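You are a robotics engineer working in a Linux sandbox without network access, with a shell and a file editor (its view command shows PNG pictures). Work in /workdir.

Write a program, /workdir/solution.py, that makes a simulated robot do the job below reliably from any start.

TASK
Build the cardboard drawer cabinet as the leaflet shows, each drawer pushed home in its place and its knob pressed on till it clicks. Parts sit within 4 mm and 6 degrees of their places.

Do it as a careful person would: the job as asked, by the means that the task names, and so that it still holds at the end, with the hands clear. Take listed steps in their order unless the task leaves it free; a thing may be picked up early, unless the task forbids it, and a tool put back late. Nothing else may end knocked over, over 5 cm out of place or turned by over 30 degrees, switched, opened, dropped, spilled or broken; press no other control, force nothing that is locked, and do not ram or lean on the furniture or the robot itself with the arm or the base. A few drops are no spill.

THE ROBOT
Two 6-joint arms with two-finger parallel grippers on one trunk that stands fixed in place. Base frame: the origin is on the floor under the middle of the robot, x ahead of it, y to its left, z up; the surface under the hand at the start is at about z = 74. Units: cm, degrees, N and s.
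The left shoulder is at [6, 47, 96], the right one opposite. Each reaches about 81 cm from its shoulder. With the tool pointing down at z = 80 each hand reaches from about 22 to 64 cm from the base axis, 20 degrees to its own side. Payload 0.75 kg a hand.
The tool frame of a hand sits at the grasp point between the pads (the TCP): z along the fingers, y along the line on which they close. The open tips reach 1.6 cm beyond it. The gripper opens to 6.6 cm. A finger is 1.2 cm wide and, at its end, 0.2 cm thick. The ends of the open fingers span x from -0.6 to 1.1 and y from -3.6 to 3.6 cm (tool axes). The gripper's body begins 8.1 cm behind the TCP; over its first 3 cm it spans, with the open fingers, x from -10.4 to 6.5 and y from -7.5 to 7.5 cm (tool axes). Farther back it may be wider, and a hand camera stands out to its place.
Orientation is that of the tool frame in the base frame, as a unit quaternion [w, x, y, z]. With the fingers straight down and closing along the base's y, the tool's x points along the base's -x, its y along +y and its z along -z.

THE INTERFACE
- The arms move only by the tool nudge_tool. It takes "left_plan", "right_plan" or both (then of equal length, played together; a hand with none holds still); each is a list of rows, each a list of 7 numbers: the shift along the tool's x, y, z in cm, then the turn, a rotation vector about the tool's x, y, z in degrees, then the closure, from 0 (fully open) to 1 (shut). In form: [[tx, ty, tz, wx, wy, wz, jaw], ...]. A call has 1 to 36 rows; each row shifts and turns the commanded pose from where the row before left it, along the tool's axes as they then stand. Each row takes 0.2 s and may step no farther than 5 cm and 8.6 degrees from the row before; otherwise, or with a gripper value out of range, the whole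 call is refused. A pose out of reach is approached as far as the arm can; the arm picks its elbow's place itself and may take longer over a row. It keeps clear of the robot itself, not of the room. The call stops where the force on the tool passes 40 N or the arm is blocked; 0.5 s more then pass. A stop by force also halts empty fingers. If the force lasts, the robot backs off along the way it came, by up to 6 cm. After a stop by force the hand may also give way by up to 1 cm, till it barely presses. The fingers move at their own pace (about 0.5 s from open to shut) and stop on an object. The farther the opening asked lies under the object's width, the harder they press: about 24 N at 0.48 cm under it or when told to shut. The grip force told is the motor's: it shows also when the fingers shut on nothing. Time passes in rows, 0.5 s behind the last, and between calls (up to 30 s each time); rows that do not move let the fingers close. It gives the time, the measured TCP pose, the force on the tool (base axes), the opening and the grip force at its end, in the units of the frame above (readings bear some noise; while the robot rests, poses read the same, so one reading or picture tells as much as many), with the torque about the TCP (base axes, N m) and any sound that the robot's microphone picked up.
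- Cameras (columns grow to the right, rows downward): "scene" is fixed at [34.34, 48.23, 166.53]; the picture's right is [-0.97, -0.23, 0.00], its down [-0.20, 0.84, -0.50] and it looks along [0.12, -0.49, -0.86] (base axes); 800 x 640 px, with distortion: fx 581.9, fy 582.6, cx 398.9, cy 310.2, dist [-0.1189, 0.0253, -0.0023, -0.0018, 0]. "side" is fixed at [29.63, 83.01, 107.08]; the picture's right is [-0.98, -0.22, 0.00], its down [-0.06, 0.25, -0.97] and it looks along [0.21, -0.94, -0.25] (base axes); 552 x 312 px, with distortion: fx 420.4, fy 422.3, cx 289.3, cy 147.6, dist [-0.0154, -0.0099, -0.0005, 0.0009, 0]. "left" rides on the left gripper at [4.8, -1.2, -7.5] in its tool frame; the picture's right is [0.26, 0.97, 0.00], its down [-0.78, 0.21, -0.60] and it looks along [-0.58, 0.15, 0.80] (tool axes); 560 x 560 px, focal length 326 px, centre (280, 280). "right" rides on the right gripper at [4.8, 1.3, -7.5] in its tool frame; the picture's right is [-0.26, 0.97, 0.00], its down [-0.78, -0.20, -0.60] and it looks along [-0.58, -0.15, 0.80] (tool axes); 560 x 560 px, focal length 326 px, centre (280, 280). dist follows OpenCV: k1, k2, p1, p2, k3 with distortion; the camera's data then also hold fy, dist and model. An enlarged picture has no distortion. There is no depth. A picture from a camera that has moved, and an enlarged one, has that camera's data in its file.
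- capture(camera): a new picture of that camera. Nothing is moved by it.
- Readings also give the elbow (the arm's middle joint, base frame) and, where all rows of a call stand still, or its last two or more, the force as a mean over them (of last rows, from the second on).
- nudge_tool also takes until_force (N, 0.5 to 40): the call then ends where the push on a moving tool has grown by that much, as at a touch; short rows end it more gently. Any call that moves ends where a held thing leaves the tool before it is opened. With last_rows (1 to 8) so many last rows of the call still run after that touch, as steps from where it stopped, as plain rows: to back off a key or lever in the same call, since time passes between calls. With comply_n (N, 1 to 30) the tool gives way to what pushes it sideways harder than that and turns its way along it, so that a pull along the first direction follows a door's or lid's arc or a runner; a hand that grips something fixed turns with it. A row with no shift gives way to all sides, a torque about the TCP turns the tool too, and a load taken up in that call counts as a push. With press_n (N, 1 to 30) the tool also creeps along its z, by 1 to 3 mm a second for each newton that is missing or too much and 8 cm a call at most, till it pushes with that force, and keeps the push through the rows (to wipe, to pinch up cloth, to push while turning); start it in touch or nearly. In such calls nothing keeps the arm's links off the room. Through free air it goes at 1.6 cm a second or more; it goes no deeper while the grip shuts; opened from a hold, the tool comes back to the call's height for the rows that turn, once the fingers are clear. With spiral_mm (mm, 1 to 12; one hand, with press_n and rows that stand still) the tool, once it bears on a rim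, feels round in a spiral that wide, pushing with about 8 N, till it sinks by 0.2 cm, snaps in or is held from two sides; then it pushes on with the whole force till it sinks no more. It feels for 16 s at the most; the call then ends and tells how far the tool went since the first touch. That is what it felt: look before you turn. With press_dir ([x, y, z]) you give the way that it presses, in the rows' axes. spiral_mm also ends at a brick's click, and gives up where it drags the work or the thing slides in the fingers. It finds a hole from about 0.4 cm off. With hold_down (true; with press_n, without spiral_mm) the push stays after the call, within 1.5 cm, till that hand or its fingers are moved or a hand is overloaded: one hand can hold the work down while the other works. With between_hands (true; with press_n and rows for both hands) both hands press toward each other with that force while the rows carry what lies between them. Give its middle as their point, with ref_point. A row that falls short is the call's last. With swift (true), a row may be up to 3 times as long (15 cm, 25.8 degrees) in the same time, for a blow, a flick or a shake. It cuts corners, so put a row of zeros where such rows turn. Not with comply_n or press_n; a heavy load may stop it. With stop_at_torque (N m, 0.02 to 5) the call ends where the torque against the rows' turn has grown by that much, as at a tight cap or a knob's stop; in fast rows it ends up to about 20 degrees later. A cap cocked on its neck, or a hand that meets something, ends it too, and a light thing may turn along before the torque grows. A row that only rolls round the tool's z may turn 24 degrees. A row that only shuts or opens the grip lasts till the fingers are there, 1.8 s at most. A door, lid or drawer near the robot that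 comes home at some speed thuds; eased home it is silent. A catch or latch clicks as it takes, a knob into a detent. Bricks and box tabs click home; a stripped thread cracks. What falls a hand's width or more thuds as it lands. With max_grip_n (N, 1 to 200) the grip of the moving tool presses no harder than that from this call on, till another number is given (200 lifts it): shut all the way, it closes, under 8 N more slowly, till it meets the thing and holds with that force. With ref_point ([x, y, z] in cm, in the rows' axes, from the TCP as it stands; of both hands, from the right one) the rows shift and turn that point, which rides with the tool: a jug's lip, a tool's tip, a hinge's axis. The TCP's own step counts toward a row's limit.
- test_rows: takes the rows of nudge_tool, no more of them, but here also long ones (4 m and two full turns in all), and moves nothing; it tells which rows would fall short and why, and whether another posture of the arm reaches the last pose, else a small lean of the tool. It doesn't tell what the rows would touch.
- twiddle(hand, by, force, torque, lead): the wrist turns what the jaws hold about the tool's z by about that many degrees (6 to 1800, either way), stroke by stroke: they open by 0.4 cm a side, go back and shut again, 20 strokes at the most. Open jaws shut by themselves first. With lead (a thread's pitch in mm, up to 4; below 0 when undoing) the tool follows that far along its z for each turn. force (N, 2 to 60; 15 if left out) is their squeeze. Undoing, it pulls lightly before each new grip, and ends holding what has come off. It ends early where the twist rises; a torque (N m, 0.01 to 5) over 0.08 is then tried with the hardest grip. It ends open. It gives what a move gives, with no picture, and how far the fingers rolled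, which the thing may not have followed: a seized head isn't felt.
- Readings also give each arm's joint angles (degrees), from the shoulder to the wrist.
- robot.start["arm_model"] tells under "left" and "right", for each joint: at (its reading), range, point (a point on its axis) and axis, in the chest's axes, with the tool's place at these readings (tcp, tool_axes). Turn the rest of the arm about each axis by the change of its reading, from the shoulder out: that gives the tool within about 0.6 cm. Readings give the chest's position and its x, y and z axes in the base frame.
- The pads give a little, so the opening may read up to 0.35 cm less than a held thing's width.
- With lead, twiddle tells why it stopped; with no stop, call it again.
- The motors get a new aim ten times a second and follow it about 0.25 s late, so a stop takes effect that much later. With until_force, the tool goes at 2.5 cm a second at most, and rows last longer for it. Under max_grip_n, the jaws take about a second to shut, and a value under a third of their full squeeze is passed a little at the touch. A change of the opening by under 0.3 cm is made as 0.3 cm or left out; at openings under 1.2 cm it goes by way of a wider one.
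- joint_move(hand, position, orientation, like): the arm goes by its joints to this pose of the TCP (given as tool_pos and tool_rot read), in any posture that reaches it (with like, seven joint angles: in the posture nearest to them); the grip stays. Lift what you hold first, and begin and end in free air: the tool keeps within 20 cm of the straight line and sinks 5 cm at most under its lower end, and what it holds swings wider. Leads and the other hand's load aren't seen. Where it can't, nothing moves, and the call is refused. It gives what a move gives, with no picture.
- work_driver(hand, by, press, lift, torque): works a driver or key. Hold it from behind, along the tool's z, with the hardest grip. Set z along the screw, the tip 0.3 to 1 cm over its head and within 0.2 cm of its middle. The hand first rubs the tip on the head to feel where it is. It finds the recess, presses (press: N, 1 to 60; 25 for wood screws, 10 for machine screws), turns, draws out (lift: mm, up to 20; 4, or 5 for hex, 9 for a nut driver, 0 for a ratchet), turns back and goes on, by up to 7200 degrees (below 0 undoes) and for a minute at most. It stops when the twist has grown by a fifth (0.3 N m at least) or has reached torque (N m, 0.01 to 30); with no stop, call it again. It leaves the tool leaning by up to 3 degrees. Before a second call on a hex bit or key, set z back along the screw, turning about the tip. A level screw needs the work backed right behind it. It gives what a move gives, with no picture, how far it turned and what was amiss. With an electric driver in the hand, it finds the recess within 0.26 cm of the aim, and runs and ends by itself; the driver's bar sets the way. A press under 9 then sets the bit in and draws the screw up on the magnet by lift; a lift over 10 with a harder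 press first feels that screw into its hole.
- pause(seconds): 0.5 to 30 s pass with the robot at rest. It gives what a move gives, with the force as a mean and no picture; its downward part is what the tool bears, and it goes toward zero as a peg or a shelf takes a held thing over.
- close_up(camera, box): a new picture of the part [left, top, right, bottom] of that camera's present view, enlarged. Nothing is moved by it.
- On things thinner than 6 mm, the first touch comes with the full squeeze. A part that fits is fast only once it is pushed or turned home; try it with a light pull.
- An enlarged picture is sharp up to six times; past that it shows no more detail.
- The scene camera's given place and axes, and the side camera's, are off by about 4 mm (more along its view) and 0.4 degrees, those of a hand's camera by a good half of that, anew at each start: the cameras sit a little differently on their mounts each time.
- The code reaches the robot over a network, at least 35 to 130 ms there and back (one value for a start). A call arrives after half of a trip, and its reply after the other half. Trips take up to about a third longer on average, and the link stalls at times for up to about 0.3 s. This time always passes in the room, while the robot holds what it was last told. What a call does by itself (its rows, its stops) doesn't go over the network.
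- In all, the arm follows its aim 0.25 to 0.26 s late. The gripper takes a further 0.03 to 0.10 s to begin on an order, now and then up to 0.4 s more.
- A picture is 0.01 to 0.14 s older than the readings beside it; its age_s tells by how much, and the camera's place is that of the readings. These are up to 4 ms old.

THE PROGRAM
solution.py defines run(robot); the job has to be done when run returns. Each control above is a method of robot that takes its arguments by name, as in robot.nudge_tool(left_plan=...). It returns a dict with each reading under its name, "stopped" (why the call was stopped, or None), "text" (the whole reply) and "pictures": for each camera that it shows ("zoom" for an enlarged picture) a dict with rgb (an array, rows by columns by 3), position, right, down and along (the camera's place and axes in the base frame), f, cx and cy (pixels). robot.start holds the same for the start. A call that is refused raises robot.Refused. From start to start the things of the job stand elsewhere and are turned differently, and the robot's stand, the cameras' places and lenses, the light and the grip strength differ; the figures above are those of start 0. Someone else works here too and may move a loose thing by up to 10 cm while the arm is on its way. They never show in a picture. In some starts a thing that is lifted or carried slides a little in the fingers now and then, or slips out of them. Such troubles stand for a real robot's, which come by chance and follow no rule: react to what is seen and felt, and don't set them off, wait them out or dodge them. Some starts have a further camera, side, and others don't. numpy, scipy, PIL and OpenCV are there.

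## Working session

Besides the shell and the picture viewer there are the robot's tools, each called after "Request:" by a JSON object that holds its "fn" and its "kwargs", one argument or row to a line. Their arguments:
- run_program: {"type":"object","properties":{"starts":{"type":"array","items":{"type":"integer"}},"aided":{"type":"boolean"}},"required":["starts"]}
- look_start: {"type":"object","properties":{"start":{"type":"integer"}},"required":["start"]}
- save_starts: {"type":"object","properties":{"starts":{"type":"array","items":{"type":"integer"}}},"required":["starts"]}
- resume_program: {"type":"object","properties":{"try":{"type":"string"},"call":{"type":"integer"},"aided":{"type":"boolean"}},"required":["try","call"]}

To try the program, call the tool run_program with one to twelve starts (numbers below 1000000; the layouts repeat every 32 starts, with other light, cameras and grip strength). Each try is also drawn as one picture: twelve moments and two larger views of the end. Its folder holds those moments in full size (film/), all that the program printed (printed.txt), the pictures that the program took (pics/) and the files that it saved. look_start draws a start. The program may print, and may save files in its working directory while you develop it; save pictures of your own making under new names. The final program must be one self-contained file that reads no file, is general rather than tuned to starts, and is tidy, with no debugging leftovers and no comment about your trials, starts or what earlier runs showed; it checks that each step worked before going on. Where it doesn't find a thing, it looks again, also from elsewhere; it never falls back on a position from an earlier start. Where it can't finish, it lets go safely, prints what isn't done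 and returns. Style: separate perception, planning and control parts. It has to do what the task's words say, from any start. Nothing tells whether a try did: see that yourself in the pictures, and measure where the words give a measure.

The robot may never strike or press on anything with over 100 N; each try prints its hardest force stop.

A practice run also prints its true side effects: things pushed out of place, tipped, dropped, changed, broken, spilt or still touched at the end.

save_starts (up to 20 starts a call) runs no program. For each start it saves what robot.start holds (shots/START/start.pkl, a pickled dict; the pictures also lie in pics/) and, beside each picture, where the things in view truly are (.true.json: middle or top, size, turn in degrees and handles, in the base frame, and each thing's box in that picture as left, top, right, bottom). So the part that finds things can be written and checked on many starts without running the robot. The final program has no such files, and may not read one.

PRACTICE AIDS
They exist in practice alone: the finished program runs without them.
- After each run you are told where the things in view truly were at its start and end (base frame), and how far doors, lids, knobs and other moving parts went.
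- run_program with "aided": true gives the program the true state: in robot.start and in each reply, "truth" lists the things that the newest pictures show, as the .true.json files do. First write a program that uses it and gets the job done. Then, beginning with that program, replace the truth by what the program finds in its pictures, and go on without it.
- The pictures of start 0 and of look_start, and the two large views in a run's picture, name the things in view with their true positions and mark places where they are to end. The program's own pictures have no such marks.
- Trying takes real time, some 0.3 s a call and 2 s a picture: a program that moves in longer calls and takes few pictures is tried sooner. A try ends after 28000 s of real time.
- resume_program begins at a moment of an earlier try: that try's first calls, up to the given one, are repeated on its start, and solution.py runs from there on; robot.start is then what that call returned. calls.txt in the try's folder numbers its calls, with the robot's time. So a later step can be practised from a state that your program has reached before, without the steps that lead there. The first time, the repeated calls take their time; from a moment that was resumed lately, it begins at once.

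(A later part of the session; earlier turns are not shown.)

```bash
cd /workdir; cat src/g_planner.py | tail -n +281; cat src/k_skills.py
```

```text
    return np.array([target + distance * (direction(a) * math.cos(e * DEG) + Z * math.sin(e * DEG)) for a in azimuths for e in elevations])


def share_shown(shape, T, eye, bodies):
    """How much of the shape shows from the eye past the bodies, as a share of the square round it."""
    middle = apply(T, shape.middle)
    sight = frame(middle, middle - eye, -Z + 0.01 * X)
    rays = apply(sight, np.mgrid[-1:1:16j, -1:1:16j, 0:0:1j].reshape(3, -1).T * shape.radius) - eye
    reach = shape.cast(apply(inverse(T), eye), rays @ T[:3, :3])[0]
    hits = rays[np.isfinite(reach)] * reach[np.isfinite(reach), None]
    return np.sum(~hidden(hits, [(body, shift(*-eye) @ at) for body, at in bodies])) / len(rays)


class Planner:
    def __init__(self, world):
        self.world = world
        self.hands = list(world.hands.values())

    def other(self, hand):
        return self.hands[1 - self.hands.index(hand)]

    def path(self, hand, goal, opening):
        """A path from where the hand is, with what it holds, past everything else."""
        other = self.other(hand)
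        room = Room(self.world.obstacles([hand.load]) + other.bodies(), self.world.table)
        paths = (find_path(hand, room, hand.angles, goal, opening, hand.load_points, margin) for margin in (TRAVEL_MARGIN - 0.1, 0.8))
        return next(filter(None, paths), None)

    @functools.cache
    def parking(self, hand):
        """A posture that leaves the table to the other arm and hides the least of it from the scene camera."""
        outward, eye = 1 if hand.side == "left" else -1, self.world.lenses["scene"].given[:3, 3]
        rays = np.mgrid[28:66:14j, -56:46:36j, 77:77:1j].reshape(3, -1).T - eye
        options = DEG * np.array([[outward * waist, -38, 116, 0, 82, 0] for waist in (10, -5, 30, -25, 50, -45, 75)])
        cameras = [(Shape([box((-6, 6), (-6, 6), (-8, 3), DARK)]), view.given) for name, view in self.world.lenses.items() if name not in self.world.hands]
        options = options[Room(cameras, Table()).clearance(arm_balls(hand, options, FULL_OPENING)) > TRAVEL_MARGIN - 0.1]
        hiding = [hidden(rays, [(shape, shift(*-eye) @ T) for shape, T in hand.arm.kinematics.bodies(q, FULL_OPENING)]).mean() for q in options]
        return options[np.argmin(hiding + 0.003 * np.arange(len(options)))]

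    def easiest(self, hand, angles, costs, room, opening):
        """The least costly of the postures that is free, or None."""
        costs, load = costs + 0.3 * np.nan_to_num(np.abs(angles - hand.angles).max(1)), hand.load_points
        for i in np.argsort(costs)[: min(np.isfinite(costs).sum(), 600)]:
            if room.clearance(arm_balls(hand, angles[i], opening, load))[0] > TRAVEL_MARGIN - 0.1:
                return angles[i]
        return None

    def facing(self, hand, target, eyes):
        """Postures and their strain, eye by eye, in which the hand's camera sees the target above the fingers."""
        cameras = [frame(eye, target - eye, -Z + 0.01 * X) @ turn(Z, roll) @ turn(X, -17) for eye in eyes for roll in range(0, 360, 20)]
        angles, costs = postures(hand, (np.array(cameras) @ inverse(self.world.mounts[hand.side]))[:, None])
        return angles[:, 0], costs.reshape(len(eyes), -1)

    def viewpoint(self, hand, target, distance, azimuths=range(0, 360, 30), elevations=(50, 65, 80)):
        angles, costs = self.facing(hand, target, eyes_round(target, distance, azimuths, elevations))
        return self.easiest(hand, angles, costs.ravel(), Room(self.world.obstacles(), self.world.table), FULL_OPENING)

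    def watching(self, hand, stroke, thing, T):
        """A free posture from which the hand sees much of a part at T while the other hand makes its stroke; None if there is none."""
        working = [stroke.hand.arm.kinematics.bodies(q, stroke.grasp.opening) for q in stroke.angles]
        obstacles, target = self.world.obstacles([thing]), apply(T, thing.shape.middle)
        camera = self.world.cameras[hand.side].pose
        eyes = np.vstack([*(eyes_round(target, near + 0.9 * thing.shape.radius, range(0, 360, 20), (18, 32, 48)) for near in (17, 24)), camera[:3, 3]])
        angles, costs = self.facing(hand, target, eyes)
        ahead = apply(inverse(camera @ turn(X, 17)), target)
        angles[-1], costs[-1] = hand.angles, np.inf
        if unit(ahead)[2] > math.cos(16 * DEG) and ahead[2] < 36:
            costs[-1, -1] = -0.3
        shown = np.array([np.isfinite(row).any() and share_shown(thing.shape, T, eye, obstacles + working[-2]) for eye, row in zip(eyes, costs)], float)
        shown /= np.linalg.norm(eyes - target, axis=1)
        costs += np.where(shown > 0, -5 * np.sqrt(shown / max(shown.max(), 1e-9)), np.inf)[:, None]
        room = Room(obstacles + [body for bodies in working for body in bodies] + [(thing.shape, shift(z=6) @ T)], self.world.table, margin=1.0)
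        return self.easiest(hand, angles, costs.ravel(), room, FULL_OPENING)

    def holding(self, hand, roof, point):
        """A stroke by which the hand can bear on the roof, as near as may be to the line in which the other hand presses at a point;
        None if there is none. The hand leans mostly in its arm's plane, where the joints are strong."""
        line, shoulder = apply(inverse(roof.pose), np.array([point, hand.arm.kinematics.shoulder]))
        holds = []
        for spot, tilt, lean, roll in itertools.product(HOLDING_SPOTS, range(-45, 46, 15), (-14, 0, 14), range(0, 360, 30)):
            across = direction(heading(spot - shoulder) + 90)
            T = frame(spot, rotation(across * tilt * DEG) @ -Z, across) @ turn(X, lean) @ turn(Z, roll) @ pose(-FINGERTIP)
            cost = (tilt / 60) ** 2 + abs(lean) / 14 + 0.05 * (spot[0] - line[0]) ** 2 + 2.5 * (spot[1] > 0)
            holds.append(Grasp(lifted(T, 0.5 * abs(T[2, 0]) * Z), 0.0, 0.0, cost))
        room = Room(self.other(hand).bodies(), None, margin=0.7)
        clearances = room.clearance(placed_balls(roof.pose @ np.array([hold.pose for hold in holds]), hand_balls(hand.side, 0.0)))
        holds = [replace(hold, cost=hold.cost + 3 * tightness(clearance / 2.5)) for hold, clearance in zip(holds, clearances)]
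        options = picks(hand, ROOF, roof.pose, self.world.obstacles([roof]), self.world.table, holds)
        options = (option for option in options if room.clearance(arm_balls(hand, option.angles[:2], 0.0)).min() > 0.3)
        return next((option for option in itertools.islice(options, 4) if self.path(hand, option.angles[0], 0.0)), None)

    def showing(self, hand, camera):
        """A free posture in which the hand shows the telling side of its load to a fixed camera; None if there is none."""
        thing, eye = hand.load, self.world.cameras[camera].pose[:3, 3]
        spots = [(x, y, z) for x in (38, 48) for y in (-12, 2, 16) for z in (100, 108)]
        parts = np.concatenate([pose(spot) @ turns_in_air() @ pose(-thing.shape.middle) for spot in spots])
        facing = np.einsum("ni,ni->n", parts[:, :3, :3] @ thing.kind.telling, unit(eye - parts[:, :3, 3]))
        parts, facing = parts[facing > 0.55], facing[facing > 0.55]
        angles, costs = postures(hand, (parts @ inverse(thing.local))[:, None])
        for i in np.flatnonzero(np.isfinite(costs)):
            links = hand.arm.kinematics.bodies(angles[i, 0], hand.arm.opening)[1:3]
            costs[i] += 4 * hidden(apply(parts[i], thing.shape.vertices[:8]) - eye, [(shape, shift(*-eye) @ T) for shape, T in links]).mean() - facing[i]
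        return self.easiest(hand, angles[:, 0], costs, Room(self.world.obstacles([thing]), self.world.table), hand.arm.opening)

    def handover(self, kind, giver, given, taker, taken, obstacles):
        """The best meeting of both hands in the air, or None."""
        table = self.world.table
        spots = [(x, y, z) for x in (36, 44, 52) for y in (-6, 6) for z in (93, 101)]
        parts = np.concatenate([pose(spot) @ turns_in_air() @ pose(-kind.shape.middle) for spot in spots])
        costs = np.array([0.04 * (z - 93) + 0.5 * (not table.is_bare(np.array([[x, y]]))[0]) for x, y, z in spots]).repeat(len(turns_in_air()))
        sides = []
        for hand, grasp in ((giver, given), (taker, taken)):
            wrists = (parts @ grasp.pose @ shift(z=-HAND_LENGTH))[:, :3, 3]
            costs = costs + np.where((np.linalg.norm(wrists - hand.arm.kinematics.shoulder, axis=1) < 60) & (wrists[:, 2] > 88), 0, np.inf)
        parts, costs = parts[np.isfinite(costs)], costs[np.isfinite(costs)]
        for hand, grasp in ((giver, given), (taker, taken)):
            at = parts @ grasp.pose
            ways = np.stack([at @ shift(z=-HOVER - 1), at], axis=1)
            angles, strains = postures(hand, ways)
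            sides.append((hand, grasp, angles, ways, strains))
            costs = costs + strains
        rooms = Room(obstacles, None, margin=1.0), Room([], table)
        for i in np.argsort(costs)[: min(np.isfinite(costs).sum(), 20)]:
            clearances = []
            for (hand, grasp, angles, ways, _), (other, held, across, _, _) in (sides, sides[::-1]):
                facing = Room(other.arm.kinematics.bodies(across[i, 1], held.width), None)
                load = apply(inverse(grasp.pose), kind.points)
                clearances += [room.clearance(arm_balls(hand, angles[i], grasp.opening, load)).min() - 1.2 for room in rooms]
                clearances.append(facing.clearance(swept_balls(hand.side, ways[i], grasp.opening)).min())
                clearances.append(facing.clearance(arm_balls(hand, angles[i], grasp.width)).min())
            if min(clearances) > 0.1:
                return Step("hand over", [Stroke(hand, grasp, parts[i], angles[i], costs[i] / 2) for hand, grasp, angles, _, _ in sides])
        return None

    def put_down(self, kind, giver, given, taker, taken, obstacles, rests=None):
        """The best way to leave the part on a free piece of the table for the next grasp, or None. It rests steadily unless told how."""
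        table = self.world.table
        room, reach = table.room_at(obstacles), np.linalg.norm(kind.shape.high - kind.shape.low) / 2
        rests = [rest for rest in rests or steady_rests(kind) if max((rest @ grasp.pose)[2, 2] for grasp in (given, taken)) < -0.2]
        parts = np.array([flat_pose(x, y, TABLE_TOP, yaw) @ rest for x, y in table.free_spots(room, 0.6 * reach + 1) for yaw in range(0, 360, 20) for rest in rests])
        if len(parts) == 0:
            return None
        costs = sum(postures(hand, (parts @ grasp.pose)[:, None])[1] for hand, grasp in ((giver, given), (taker, taken)))
        roomy = (i for i in np.argsort(costs)[: np.isfinite(costs).sum()] if room[table.index(apply(parts[i], kind.points))].min() > 1.2)
        for i in itertools.islice(roomy, 12):
            strokes = [next(picks(hand, kind, parts[i], obstacles, table, [grasp]), None) for hand, grasp in ((giver, given), (taker, taken))]
            if None not in strokes:
                return Step("put down", strokes)
        return None

    def route(self, thing, goals, shunned=(), most=4):
        """The cheapest steps from where the part is to the end of one of the strokes that goals(hand, grasps) gives."""
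        kind, table, obstacles = thing.kind, self.world.table, self.world.obstacles([thing])
        ends = {(stroke.hand, stroke.grasp): stroke for hand in self.hands for stroke in reversed(list(goals(hand, None)))}
        queue, order, done = [], itertools.count(), set()
        beyond = HANDOVER_COST + min((stroke.cost for stroke in ends.values()), default=math.inf)

        def penalty(grasp):
            return 3.0 * shunned.count(grasp)

        def push(cost, hold, steps, link=None):
            ahead = 0 if hold is None else min(ends[hold].cost - hold[1].cost if hold in ends else math.inf, beyond)
            if cost + ahead < math.inf and hold not in done:
                heapq.heappush(queue, (cost + ahead, next(order), cost, hold, steps, link))

        if thing.loose:
            for hand in self.hands:
                for stroke in picks(hand, kind, thing.pose, obstacles, table, give=thing.give):
                    push(stroke.cost + penalty(stroke.grasp), (hand, stroke.grasp), [Step("pick", [stroke])])
        else:
            hold = (thing.parent, replace(thing.parent.grasp, pose=inverse(thing.local)))
            ends.update({hold: replace(stroke, cost=stroke.cost + penalty(thing.parent.grasp)) for stroke in itertools.islice(goals(hold[0], [hold[1]]), 1)})
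            push(0.0, hold, [])
        trials = 0
        while queue and trials < 250:
            _, _, cost, hold, steps, link = heapq.heappop(queue)
            if hold is None:
                return steps
            if hold in done:
                continue
            if link is not None:
                trials += 1
                step = link[0](kind, *link[1], *hold, obstacles)
                if step is not None:
                    push(cost + 0.3 * step.cost + penalty(hold[1]), hold, steps + [step])
                continue
            done.add(hold)
            if hold in ends:
                push(cost + ends[hold].cost - hold[1].cost, None, steps + [Step("fit", [ends[hold]])])
            if len(steps) < most:
                in_air, by_table = link_costs(kind, hold[1])
                for i in np.flatnonzero(np.isfinite(in_air)) if kind is not PLINTH else ():
                    push(cost + in_air[i], (self.other(hold[0]), kind.grasps[i]), steps, (self.handover, hold))
                for i, hand in itertools.product(np.flatnonzero(np.isfinite(by_table)), self.hands):
                    push(cost + by_table[i], (hand, kind.grasps[i]), steps, (self.put_down, hold))
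        return None

    def best_pick(self, thing, without=()):
        obstacles = self.world.obstacles([thing, *without])
        return cheapest(picks(hand, thing.kind, thing.pose, obstacles, self.world.table, give=thing.give) for hand in self.hands)

    def hindrances(self, thing, place, grasps=None):
        """The loose parts that are in the thing's way into its place, or in the way of the hand that takes or fits it, if they leave it no other."""
        world, base = self.world, self.world.host_of(place).pose
        loose = [other for other in world.loose() if other not in (thing, world.plinth)]

        def best_fitting(thing, without=()):
            obstacles = world.obstacles([thing, *world.firm_on(thing), *without])
            return cheapest(fittings(hand, place, base, obstacles, world.table, grasps) for hand in self.hands)

        found = in_the_way_in(loose, place, base)
        for best in [best_fitting] + [self.best_pick] * thing.loose:
            if not found and best(thing) is None and (stroke := best(thing, loose)):
                found = touched(loose, arm_balls(stroke.hand, stroke.angles, stroke.grasp.opening).reshape(-1, 4))
        return found

    def aside(self, kind, hand, grasp, obstacles):
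        """The best way to put a part down, or None: if it can be, steadily and not before the cabinet."""
        aprons = [[(apron, self.world.plinth.pose)] for apron in APRONS if self.world.built()]
        options = itertools.product((None, kind.rests, [hanging(kind, grasp)]), [*aprons, []])
        return next(filter(None, (self.put_down(kind, hand, grasp, hand, grasp, obstacles + apron, rests) for rests, apron in options)), None)

    def route_to_place(self, thing, place, shunned=()):
        obstacles, base = self.world.obstacles([thing]), self.world.host_of(place).pose
        return self.route(thing, lambda hand, grasps: fittings(hand, place, base, obstacles, self.world.table, grasps), shunned)

    def route_to_rest(self, thing, T, shunned=(), most=3):
        obstacles = self.world.obstacles([thing])
        return self.route(thing, lambda hand, grasps: picks(hand, thing.kind, T, obstacles, self.world.table, grasps), shunned, most)
from j_scout import *  # dev

# =============================================================================
# Control, part 4: picking, handing over and putting down, by sight
# =============================================================================


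@contextlib.contextmanager
def groping(thing):
    """If what is done within fails, all that is believed of the resting part is in doubt."""
    try:
        yield
    except Setback:
        thing.misses, thing.fumbles, thing.certain = 1, thing.fumbles + 1, not thing.kind.lookalikes
        raise


class Handling:
    def __init__(self, world, eyes, planner, motion, scout):
        self.world, self.eyes, self.planner, self.motion, self.scout = world, eyes, planner, motion, scout

    def measure_load(self, hand, views):
        return self.eyes.measure(views, hand.load, grip_doubt(hand.load, 0.5, 9, 2))

    def study_load(self, hand, cameras=()):
        """Measures how the part now lies in the fingers, and makes sure that it is there."""
        thing = hand.load
        thing.loosen(grip_doubt(thing, 0.08, 1.0, 0.4))
        if self.measure_load(hand, self.eyes.shots([hand.side, *cameras], [thing])) or self.find_swung(hand):
            thing.misses = 0
            return
        thing.misses += 1
        hand.secure &= thing.misses < 2
        if hand.slack < EMPTY:
            self.world.forget(thing)
        raise Setback(f"the {thing.kind.name} is not to be seen in the {hand.side} hand")

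    def find_swung(self, hand):
        """Looks for the load as it may have swung between the pads; returns whether it was found."""
        thing, belief = hand.load, self.world.belief
        views, believed, finds = self.eyes.shots([hand.side, *self.eyes.fixed], [thing]), belief.save(), {}
        for swing in (0, 25, -25, 50, -50, 75, -75):
            thing.local = pose(FINGERTIP) @ turn(Y, swing) @ pose(-FINGERTIP) @ thing.local
            if self.measure_load(hand, views):
                finds[agreement(self.eyes.sight(view, thing) for view in views) - abs(swing) / 2000] = belief.save()
            belief.restore(believed)
        belief.restore(finds[max(finds)] if finds else believed)
        return bool(finds)

    def close_on(self, hand, thing, grasp):
        """Shuts the fingers on the part, which is the hand's load from then on."""
        self.motion.grip(hand, 0.0, max_grip_n=grasp.squeeze)
        met = hand.arm.opening
        if not min(grasp.width - 0.3, 0.94 * grasp.width - 0.2) < met < grasp.width + 0.3:
            self.motion.grip(hand, max(grasp.opening, min(met + 0.8, FULL_OPENING)))
            self.back_off(hand)
            raise Setback(f"the {hand.side} hand shut to {met:.1f} cm on the {thing.kind.name}")
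        off = step_between(hand.pose, thing.pose @ grasp.pose)
        thing.reset(hand, moved(np.eye(4), off * [1, 0, 1, 0, 1, 0]) @ inverse(grasp.pose), np.zeros((6, 6)))
        thing.loosen(grip_doubt(thing, 0.15, 1.2))
        thing.slot, thing.fumbles, thing.give = None, 0, 0.0
        hand.load, hand.grasp, hand.slack, hand.secure = thing, grasp, max(met - 0.9, 0.4 * met), True
        if thing.kind not in self.world.missing():
            self.world.last_seen.pop(thing.kind, None)
        hand.arm.friction.upset()

    def let_go(self, hand):
        hand.load = None
        self.motion.grip(hand, hand.grasp.opening)
        hand.arm.friction.upset()

    def back_off(self, hand, distance=HOVER):
        self.motion.glide(hand, hand.pose @ shift(z=-distance), free=False)

    def take_hold(self, thing, stroke):
        """Brings the hand to the grasp, looking again on the way, and shuts it. Returns the stroke as it has turned out."""
        hand, grasp, world = stroke.hand, stroke.grasp, self.world
        self.motion.make_room(stroke, apply(inverse(grasp.pose), thing.kind.points))
        self.motion.go(hand, stroke.angles[0], grasp.opening)
        for before, distance, within in ((HOVER - 0.1, 2.5, 0.15), (2.5, 0.0, 0.12)):
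            neighbours = [other for other in self.scout.around(thing.middle, 8) if other is not thing]
            self.scout.review([self.eyes.shoot(hand.side)], [thing, *neighbours[:3]])
            shifted, turned = gap_between(stroke.part @ grasp.pose, thing.pose @ grasp.pose)
            stroke = next(picks(hand, thing.kind, thing.pose, world.obstacles([thing]), world.table, [grasp], thing.give + 0.05), None)
            if thing.misses or stroke is None or shifted > 1.5 or turned > 15:
                thing.misses = max(thing.misses, 1)
                self.back_off(hand, HOVER - before)
                raise Setback(f"the {thing.kind.name} does not lie as it seemed to")
            with groping(thing):
                self.motion.reach(hand, thing.pose @ grasp.pose @ shift(z=-distance), within)
        with groping(thing):
            self.close_on(hand, thing, grasp)
        return stroke

    def pick(self, thing, stroke):
        hand, lift = stroke.hand, self.take_hold(thing, stroke).lift + 0.5 * (thing.kind is PLINTH)
        self.motion.glide(hand, lifted(hand.pose, lift * Z), pace=0.25)
        self.study_load(hand)

    def tow(self, thing, stroke, T):
        """Slides a part over the table to T."""
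        hand, start = self.take_hold(thing, stroke).hand, thing.pose
        self.motion.glide(hand, lifted(hand.pose, (T - start)[:3, 3] * [1, 1, 0]), pace=0.15, free=False)
        self.motion.relax(hand)
        self.leave_on_table(hand, lifted(T, (thing.pose - T)[:3, 3] * [1, 1, 0]))

    def tell_direction(self, hand):
        """Shows a part that may be the wrong way round to the fixed cameras, till it is clear."""
        self.motion.park(self.planner.other(hand))
        for camera in itertools.islice(itertools.cycle(self.eyes.fixed), 2 + len(hand.load.kind.lookalikes)):
            angles = None if hand.load.certain else self.planner.showing(hand, camera)
            if angles is not None:
                self.motion.go(hand, angles)
                self.study_load(hand, [camera])

    def hand_over(self, thing, giving, taking):
        giver, taker, grasp = giving.hand, taking.hand, taking.grasp
        self.motion.go(giver, giving.angles[1])
        self.study_load(giver, ["scene"])
        way = np.array([taker.arm.kinematics.nearest(thing.pose @ grasp.pose @ shift(z=-back), q) for back, q in zip((HOVER + 1, 0), taking.angles)])
        room = Room(self.world.obstacles([thing]), self.world.table)
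        if not np.isfinite(strain(taker, way)).all() or room.clearance(arm_balls(taker, way, grasp.opening)).min() < 0.6:
            raise Setback(f"the {thing.kind.name} has moved in the fingers")
        self.motion.go(taker, way[0], grasp.opening)
        for distance, within in ((3.0, 0.15), (0.0, 0.1)):
            if not self.measure_load(giver, [self.eyes.shoot(taker.side)]):
                raise Setback(f"the {taker.side} hand does not see the {thing.kind.name}")
            self.motion.reach(taker, thing.pose @ grasp.pose @ shift(z=-distance), within)
        self.close_on(taker, thing, grasp)
        self.let_go(giver)
        self.back_off(giver, HOVER + 1)
        self.study_load(taker, [giver.side])
        self.motion.park(giver)

    def put_down(self, thing, stroke):
        hand = stroke.hand
        self.motion.make_room(stroke, hand.load_points)
        self.motion.go(hand, stroke.angles[2])
        if thing.misses < 2:
            self.study_load(hand, self.eyes.fixed)
        T = stroke.part @ inverse(thing.local)
        self.motion.reach(hand, lifted(T, (0, 0, 1.2)), 0.2)
        self.motion.glide(hand, lifted(T, (0, 0, -0.25)), pace=0.1, free=False)
        self.leave_on_table(hand, stroke.part)

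    def leave_on_table(self, hand, T):
        thing = hand.load
        self.let_go(hand)
        thing.reset(None, T, resting_doubt(thing.kind, T, 0.4, 2.5, 0.02, 0.1))
        self.back_off(hand)
        self.scout.review(self.eyes.shots([hand.side, "scene"], [thing]), [thing])

    def empty_hands(self, but=None):
        for hand in self.world.hands.values():
            if hand.load is not None and not (hand.load.kind is but and hand.secure):
                self.set_aside(hand)

    def set_aside(self, hand):
        """Puts what the hand holds on a free piece of the table."""
        thing = hand.load
        step = self.planner.aside(thing.kind, hand, replace(hand.grasp, pose=inverse(thing.local)), self.world.obstacles([thing]))
        if step is None:
            raise Setback(f"there is nowhere to put the {thing.kind.name}")
        self.put_down(thing, step.strokes[0])

    def clear_way(self, thing, place, grasps=None):
        """Moves aside the loose parts that hinder the thing's way into its place."""
        for other in self.planner.hindrances(thing, place, grasps):
            self.empty_hands()
            stroke = self.planner.best_pick(other)
            if stroke is None:
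                other.misses, other.give = other.misses + 1, min(other.give + 0.2, 0.6)
                raise Setback(f"the {other.kind.name} cannot be taken out of the way")
            self.pick(other, stroke)
            self.set_aside(stroke.hand)
```

```bash
cd /workdir; cat src/l_job.py; cat src/e2_eyes.py; grep -n "lookalike" src/*.py
```

```text
from k2_fitting import *  # dev

# =============================================================================
# The job
# =============================================================================

ATTEMPTS, CHECK = 14, "check the cabinet"


@dataclass
class Task:
    """A piece of the work; a touch-up has a patience, the most tries in a row."""

    name: str
    action: object
    patience: int = None


class Job:
    def __init__(self, robot):
        link = self.link = Link(robot)
        world = self.world = World(link.arms, robot.start)
        world.table = Table()
        self.eyes, self.planner = Eyes(link, world), Planner(world)
        self.motion = Motion(world, self.planner)
        self.scout = Scout(world, self.eyes, self.planner, self.motion)
        self.skills = Skills(world, self.eyes, self.planner, self.motion, self.scout)
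        self.shunned, self.tries, self.touch_ups = [], collections.Counter(), collections.Counter()
        self.surveyed, self.tows, self.site, self.checked = False, 0, None, False

    def survey(self):
        self.scout.survey()
        self.surveyed = True

    def carry(self, thing, plan):
        """Follows the route that plan() gives, planned anew after each step, up to its last stroke, which it returns."""
        for _ in range(8):
            if not (thing.loose or thing.certain):
                self.skills.tell_direction(thing.parent)
            route = plan()
            if route is None:
                if thing.loose:
                    thing.misses, thing.give = thing.misses + 1, min(thing.give + 0.2, 0.6)
                else:
                    thing.parent.secure = False
                raise Setback(f"there is no way to move the {thing.kind.name}")
            action, strokes = route[0].action, route[0].strokes
            if action == "fit":
                return strokes[0]
            with self.blaming(strokes[-1].grasp):
                if action == "pick":
                    self.skills.pick(thing, *strokes)
                elif action == "hand over":
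                    self.skills.hand_over(thing, *strokes)
                else:
                    self.skills.put_down(thing, strokes[0])
        raise Setback(f"the {thing.kind.name} gets nowhere")

    @contextlib.contextmanager
    def blaming(self, grasp):
        """If what is done within fails, the grasp is less likely to be chosen again."""
        self.shunned.append(grasp)
        yield
        self.shunned.pop()

    def set_plinth(self):
        plinth = self.world.plinth
        if plinth.loose and self.tows < 2 and (tow := choose_tow(self.world)):
            self.skills.tow(plinth, *tow)
            self.tows += 1
        site = choose_site(self.world, self.planner)
        if site is None:
            raise Setback("there is no room to build in")
        if not plinth.loose or gap_between(site, plinth.pose)[0] > 1e-3:
            self.skills.put_down(plinth, self.carry(plinth, lambda: self.planner.route_to_rest(plinth, site, self.shunned)))
        self.site = site

    def part_for(self, place):
        """The part that is in a hand already, else the nearest one that can be brought to the place."""
        world = self.world
        self.skills.empty_hands(but=place.kind)
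        if world.held():
            return world.held()[0]
        if not world.loose(place.kind):
            self.scout.hunt(place.kind)
        parts = sorted(world.loose(place.kind), key=lambda thing: np.linalg.norm(thing.middle - world.plinth.middle))
        return next((thing for thing in parts[:-1] if self.planner.route_to_place(thing, place, self.shunned)), parts[-1])

    def fill(self, place):
        host = self.world.host_of(place)
        if place.kind is KNOB and protrusion(host) > 1.0:
            self.skills.empty_hands()
            self.skills.push_home(host)
        thing = self.part_for(place)
        self.skills.clear_way(thing, place)
        stroke = self.carry(thing, lambda: self.planner.route_to_place(thing, place, self.shunned))
        with self.blaming(stroke.hand.grasp):
            self.skills.fit(thing, place, stroke)
        self.touch_ups.clear()

    def check(self):
        self.skills.look_over()
        self.checked = True
        del self.touch_ups[CHECK]

    def tasks(self):
        """What is still to be done as things now stand, the most pressing first."""
        world, skills, tasks = self.world, self.skills, []
        if not self.surveyed:
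            return [Task("find the parts", self.survey), Task("build the cabinet", None)]
        if self.site is None or (not world.built() and gap_between(self.site, world.plinth.pose)[0] > 3):
            tasks.append(Task("set out the plinth", self.set_plinth))
        empty = [place for place in LEAFLET if world.part_at(place.name) is None]
        patience = 3 if empty else 6
        if not (empty or self.checked):
            tasks.append(Task(CHECK, self.check, patience))
        if world.racking() > (MOST_RACKING if world.held() else 0.25 if not empty else 0.35 if empty[0].kind is DRAWERS["blue"] else 0.55):
            tasks.append(Task("straighten the cabinet", functools.partial(skills.straighten, world.part_at("roof")), 6))
        for thing in () if world.held() else world.built():
            if thing.kind in DRAWERS.values() and protrusion(thing) > HOME:
                tasks.append(Task(f"push the {thing.place.name} home", functools.partial(skills.push_home, thing), patience))
        return tasks + [Task(f"fit the {place.name}", functools.partial(self.fill, place)) for place in empty]

    def work(self):
        """Does one task after the other. A touch-up that keeps failing is left till another part is in; any other task that does ends the work."""
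        while task := next((task for task in self.tasks() if task.patience is None or self.touch_ups[task.name] < task.patience), None):
            if task.patience is None and self.tries[task.name] == ATTEMPTS:
                break
            (self.tries if task.patience is None else self.touch_ups)[task.name] += 1
            self.attempt(task.name, task.action)

    def attempt(self, name, action):
        self.checked = False
        try:
            if self.surveyed:
                self.scout.make_sure()
            action()
        except (Setback, self.link.robot.Refused) as setback:
            print(f"Could not {name} this time: {setback}")

    def wind_up(self):
        """Leaves the hands empty and clear, and says what is not done."""
        for hand in self.world.hands.values():
            with contextlib.suppress(Setback):
                if hand.load is not None:
                    self.skills.set_aside(hand)
            with contextlib.suppress(Setback):
                self.motion.park(hand)
        undone = [task.name for task in self.tasks()]
        print("Not done: " + ", ".join(undone) if undone else "The cabinet is built.")


def run(robot):
    job = Job(robot)
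    job.work()
    job.wind_up()
from e1_search import *  # dev

# =============================================================================
# Perception, part 5: taking pictures and updating the belief from them
# =============================================================================

WORK_AREA = np.array([[19.0, -68.0], [71.0, 56.0]])


@dataclass
class Sight:
    """What one picture says of a thing: whether enough of it is in view, whether it is there, and the fit."""

    in_view: bool
    found: bool
    fit: Fit
    colour: float = 0.0
    surprise: float = 0.0


def agreement(sights):
    """From 0 to 1, how well a thing fits in all those pictures that it is in."""
    sights = [sight for sight in sights if sight.in_view]
    return sum(s.fit.count * s.fit.support * min(0.5 + s.colour, 1) for s in sights) / max(sum(s.fit.count for s in sights), 1)


def is_deceptive(kind, T):
    """Whether only its telling side shows for sure which way round a part at T is: the roof's underside, or the open side of a drawer that lies."""
    return kind is ROOF or (kind in DRAWERS.values() and T[2, 1] > -0.9)


class Eyes:
    def __init__(self, link, world):
        self.link, self.world = link, world
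        self.gains = {name: [view.gains] for name, view in world.lenses.items()}
        self.fixed = [name for name in world.cameras if name not in world.hands]
        for side in world.hands:
            self.check_fingers(self.restamp(world.lenses[side]))

    def framing(self, camera, points, margin):
        """The box round the points in the camera's picture, and its share of that picture's width; None if they are out of its sight."""
        lens, seen = self.world.lenses[camera], apply(inverse(self.world.cameras[camera].pose), points)
        pixels = lens.project_distorted(seen)
        if np.mean(lens.inside(pixels) & (seen[:, 2] > 2)) < 0.2:
            return None, 1.0
        low, high = pixels.min(0).clip(0, lens.size), pixels.max(0).clip(0, lens.size)
        share = np.clip(((high - low + 2 * margin * lens.f / seen[:, 2].mean()) / lens.size).max(), 1 / 6, 1)
        half = share * lens.size / 2
        middle = np.clip((low + high) / 2, half, lens.size - half)
        return [int(v) for v in (*np.ceil(middle - half), *np.floor(middle + half))], share

    def shoot(self, camera, points=None, margin=2.0):
        """A new view from the camera, enlarged round the points. A fixed camera gives None if they are out of its sight."""
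        world = self.world
        if camera in world.hands:
            self.link.refresh()
        box, share = (None, 1.0) if points is None else self.framing(camera, points, margin)
        if camera in world.hands and share > 0.5:
            picture = self.link.call("capture", camera=camera)["pictures"][camera]
        elif box is None:
            return None
        else:
            picture = self.link.call("close_up", camera=camera, box=box)["pictures"]["zoom"]
        view = View(picture, camera, self.gains[camera])
        for hand in world.hands.values():
            hand.catch_up()
        return self.restamp(view)

    def shots(self, cameras, things):
        """New views of the things from those of the cameras that have them in sight."""
        points = np.concatenate([apply(thing.pose, thing.shape.vertices) for thing in things])
        return list(filter(None, [self.shoot(camera, points) for camera in dict.fromkeys(cameras)]))

    def restamp(self, view):
        """Gives a view that was just taken the camera's and the arms' poses as they are now believed."""
        view.pose = self.world.cameras[view.camera].pose
        view.arms = [body for hand in self.world.hands.values() for body in hand.bodies()[: 1 if hand.side == view.camera else 4]]
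        return view

    def overview(self, cameras, area):
        """Enlarged views from fixed cameras that together cover an area of the table."""
        (x0, y0), (x1, y1) = area
        cuts = np.linspace(y0, y1, 2 + int((y1 - y0) / 44))
        tiles = [np.mgrid[x0:x1:4j, a:b:4j, TABLE_TOP : TABLE_TOP + 8 : 2j].reshape(3, -1).T for a, b in itertools.pairwise(cuts)]
        return list(filter(None, [self.shoot(camera, tile, 1.0) for camera in cameras for tile in tiles]))

    def blockers(self, view, thing):
        """All else that may hide the thing, in the camera's axes."""
        world = self.world
        others = [other for other in world.things if other is not thing]
        bodies = [(other.shape, other.pose) for other in others if not other.firm]
        back = inverse(view.pose)
        return [(shape, back @ T) for shape, T in bodies + view.arms]

    def sight(self, view, thing, doubt=None):
        """Fits the thing near where it is believed to be (within the given doubt, or the belief's), without changing the belief."""
        belief = self.world.belief
        T, slopes = belief.relative(self.world.cameras[view.camera], thing)
        doubt = (belief.doubt(slopes) if doubt is None else doubt) + carried(spread(0.06, 0.3), pose(-thing.shape.middle))
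        blockers = in_the_way(thing.shape, T, self.blockers(self.restamp(view), thing))
        fit = fit_shape(view, thing.shape, T, doubt, blockers)
        if fit.count < FEWEST_POINTS:
            return Sight(False, False, fit)
        colour = colour_agreement(view, thing.shape, fit.pose, blockers)
        return Sight(True, fit.support > GOOD_SUPPORT and (colour > GOOD_COLOUR or fit.count * (fit.support - GOOD_SUPPORT) > 25), fit, colour)

    def accept(self, view, node, fit, middle, floor=1.0, size_doubt=0.0):
        """Takes in a fit. The doubt about the apparent size, as a share, is one about the distance."""
        belief = self.world.belief
        T, slopes = belief.relative(self.world.cameras[view.camera], node)
        farther = size_doubt * np.pad(middle - inverse(T)[:3, 3], (0, 3))
        noise = floor**2 * carried(spread(0.025, 0.12), pose(-middle)) + np.outer(farther, farther)
        surprise = belief.fuse(slopes, *fit.evidence(T, noise))
        self.restamp(view)
        return surprise

    def check(self, view, thing, doubt=None):
        """Updates the belief if the thing shows where it should."""
        sight = self.sight(view, thing, doubt)
        if sight.found:
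            sight.surprise = self.accept(view, thing, sight.fit, thing.shape.middle, size_doubt=0.07 * (thing.kind is KNOB))
        return sight

    def measure(self, views, thing, leeway):
        """Updates the belief from views of one moment. If the thing fits much better elsewhere within the leeway (a covariance),
        it is taken to have moved there. Returns whether it was found, or None if it is not in view."""
        belief, before = self.world.belief, self.world.belief.save()
        sights = {view: sight for view in views if view.shows(thing) > 0.1 and (sight := self.check(view, thing)).in_view}
        if not sights:
            return None
        if agreement(sights.values()) < 0.43 or any(sight.surprise > 30 or not sight.found for sight in sights.values()):
            bar, best, believed = max(agreement(sights.values()) + 0.1, 0.42), belief.save(), thing.local
            caution = 0.006 * min(400 / sum(sight.fit.count for sight in sights.values()), 1)
            twins = [(other.shape, other.pose) for other in self.world.things if other.kind is thing.kind and other is not thing]
            for first in sorted(sights, key=lambda view: sights[view].fit.support - 0.001 * sights[view].fit.count)[:2]:
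                belief.restore(before)
                thing.loosen(leeway)
                allowed = belief.covariance[thing.columns, thing.columns] + spread(0.05, 0.3)
                again = {view: self.check(view, thing) for view in sorted(sights, key=lambda view: view is not first)}
                again[first] = self.sight(first, thing) if len(again) > 1 else again[first]
                step = step_between(believed, thing.local)
                if agreement(again.values()) > bar + caution * min(step @ np.linalg.solve(allowed, step), 30) and has_room(thing.kind, thing.pose, twins):
                    bar, best, sights = agreement(again.values()), belief.save(), again
            belief.restore(best)
        found = any(sight.found for sight in sights.values())
        if found and not thing.certain and self.tell_apart(thing, {view: sight.fit for view, sight in sights.items() if sight.fit.support > 0.18}):
            sights = {view: self.check(view, thing) for view in sights}
        return found and agreement(sights.values()) > GOOD_SUPPORT - 0.03

    def tell_apart(self, thing, fits):
        """Weighs the fits in some views against the thing's look-alikes; returns whether it took one of these to be better."""
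        kind, shape, moves = thing.kind, thing.shape, [np.eye(4), *thing.kind.lookalikes]
        doubt, leads, shown = carried(spread(0.15, 1.5), pose(-shape.middle)), np.zeros(len(moves)), np.zeros(len(moves), bool)
        for view, fit in fits.items():
            blockers = in_the_way(shape, fit.pose, self.blockers(self.restamp(view), thing))
            merits = np.array([fit_shape(view, shape, fit.pose @ move, doubt, blockers).merit for move in moves])
            telling = np.array([unit(inverse(fit.pose @ move)[:3, 3]) @ kind.telling > 0.2 or not is_deceptive(kind, thing.pose) for move in moves])
            leads += (merits - merits[0]) * (telling | telling[0] | (kind is ROOF))
            shown |= telling
        clear, (second, best) = min(1.1 * shape.radius, 7.0), np.argsort(leads)[-2:]
        thing.certain = shown[best] and leads[best] - leads[second] > clear
        if leads[best] > 0.6 * clear:
            thing.shift_by(moves[best], doubt)
        return leads[best] > 0.6 * clear

    def check_fingers(self, view):
        """Learns from the open fingers how the hand's camera sits."""
        hand = self.world.hands[view.camera]
        T, slopes = self.world.belief.relative(self.world.cameras[view.camera], hand)
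        fit = fit_shape(view, Shape(finger_tips(hand.arm.opening)), T, self.world.belief.doubt(slopes) + spread(0.03, 0.1))
        if fit.support > 0.35:
            self.accept(view, hand, fit, FINGERTIP, 2.0)

    def look_for(self, models, views, area):
        """Searches the views for the models and adds what is found to the world."""
        world = self.world
        for view in views:
            view.pose = world.cameras[view.camera].pose if view.camera in self.fixed else view.pose
        search = Search(views, world.table, world.obstacles() + world.phantoms, world.last_seen)
        for group in ([model for model in models if model is not KNOB], [model for model in models if model is KNOB]):
            for find in search.find_all(group, *world.table.clip(area)):
                for kind, T in RACKED if find.model is RACK else [(find.model, np.eye(4))]:
                    thing = self.adopt(kind, find.pose @ T, carried(find.covariance, T), find.margin, views)
                    thing.slot = (kind, T) if find.model is RACK else None

    def find_rack(self, panels, views, area):
        """Searches the views for all of the panels at once, as they stand in their holders."""
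        find = Search(views, self.world.table, self.world.obstacles(panels) + self.world.phantoms).find(Rack([panel.slot for panel in panels]), *area)
        for panel in panels if find is not None else ():
            T = find.pose @ panel.slot[1]
            panel.reset(None, T, resting_doubt(panel.kind, T, 0.4, 1.5, 0.2, 1.0))

    def find_cabinet(self, views, area):
        """Searches the views for the plinth with all that is built on it; it is taken not to have been turned round."""
        plinth = self.world.plinth
        parts = [plinth, *self.world.built()]
        model = Model("cabinet", [solid.placed(inverse(plinth.pose) @ part.pose) for part in parts for solid in part.kind.shape.solids], [Z])
        find = Search(views, self.world.table, self.world.obstacles(parts)).find(model, *area)
        if find is not None:
            across = find.pose[:3, 0] * np.sign(find.pose[:3, 0] @ plinth.pose[:3, 0])
            T = flat_pose(*find.pose[:2, 3], TABLE_TOP, heading(across))
            plinth.reset(None, T, resting_doubt(PLINTH, T, 0.6, 2.0))

    def adopt(self, kind, T, covariance, margin, views):
        """Adds a part that was found. What fixed cameras alone have seen of it shares their error."""
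        near = covariance + carried(spread(0.15, 1.0), pose(-kind.shape.middle))
        fixed = all(view.camera in self.fixed for view in views)
        if kind is PLINTH:
            T, near = flat_pose(*T[:2, 3], TABLE_TOP, heading(T[:3, 0])), resting_doubt(kind, T, 0.6, 1.5)
        thing = self.world.add(kind, T, near + resting_doubt(kind, T, 2.0 if fixed else 0.3, 1.0))
        thing.certain = not kind.lookalikes or (margin > min(4 * kind.shape.radius, 14) and not is_deceptive(kind, T))
        for view in views if fixed else ():
            self.check(view, thing, near)
        return thing
src/b_parts.py:88:    def __init__(self, name, solids, ups, lookalikes=()):
src/b_parts.py:92:        self.lookalikes = [pose(self.shape.middle) @ move @ pose(-self.shape.middle) for move in lookalikes]
src/b_parts.py:105:    def __init__(self, slots, lookalikes=()):
src/b_parts.py:106:        super().__init__("rack", [solid.placed(T) for kind, T in slots for solid in kind.shape.solids], [Z], lookalikes)
src/b_parts.py:113:    def __init__(self, name, solids, grasps, ups, lookalikes=(), telling=Z, symmetries=(np.eye(4),)):
src/b_parts.py:114:        super().__init__(name, solids, ups, lookalikes)
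src/b_parts.py:206:    lookalikes = [turn(Y, angle) for angle in ((90, 180, 270) if width < FULL_OPENING else (180,))]
src/b_parts.py:207:    return Kind(colour + " drawer", solids, grasps, [-Y, Z, (0, -0.1, -1), (1, -0.06, 0), (-1, -0.06, 0)], lookalikes)
src/e1_search.py:261:        if best is None or not model.lookalikes:
src/e1_search.py:263:        rivals = sorted([best, *(self.verify(model, best.pose @ move) for move in model.lookalikes)], key=lambda find: -find.merit)
src/e2_eyes.py:152:        kind, shape, moves = thing.kind, thing.shape, [np.eye(4), *thing.kind.lookalikes]
src/e2_eyes.py:211:        thing.certain = not kind.lookalikes or (margin > min(4 * kind.shape.radius, 14) and not is_deceptive(kind, T))
src/k_skills.py:14:        thing.misses, thing.fumbles, thing.certain = 1, thing.fumbles + 1, not thing.kind.lookalikes
src/k_skills.py:110:        for camera in itertools.islice(itertools.cycle(self.eyes.fixed), 2 + len(hand.load.kind.lookalikes)):
```

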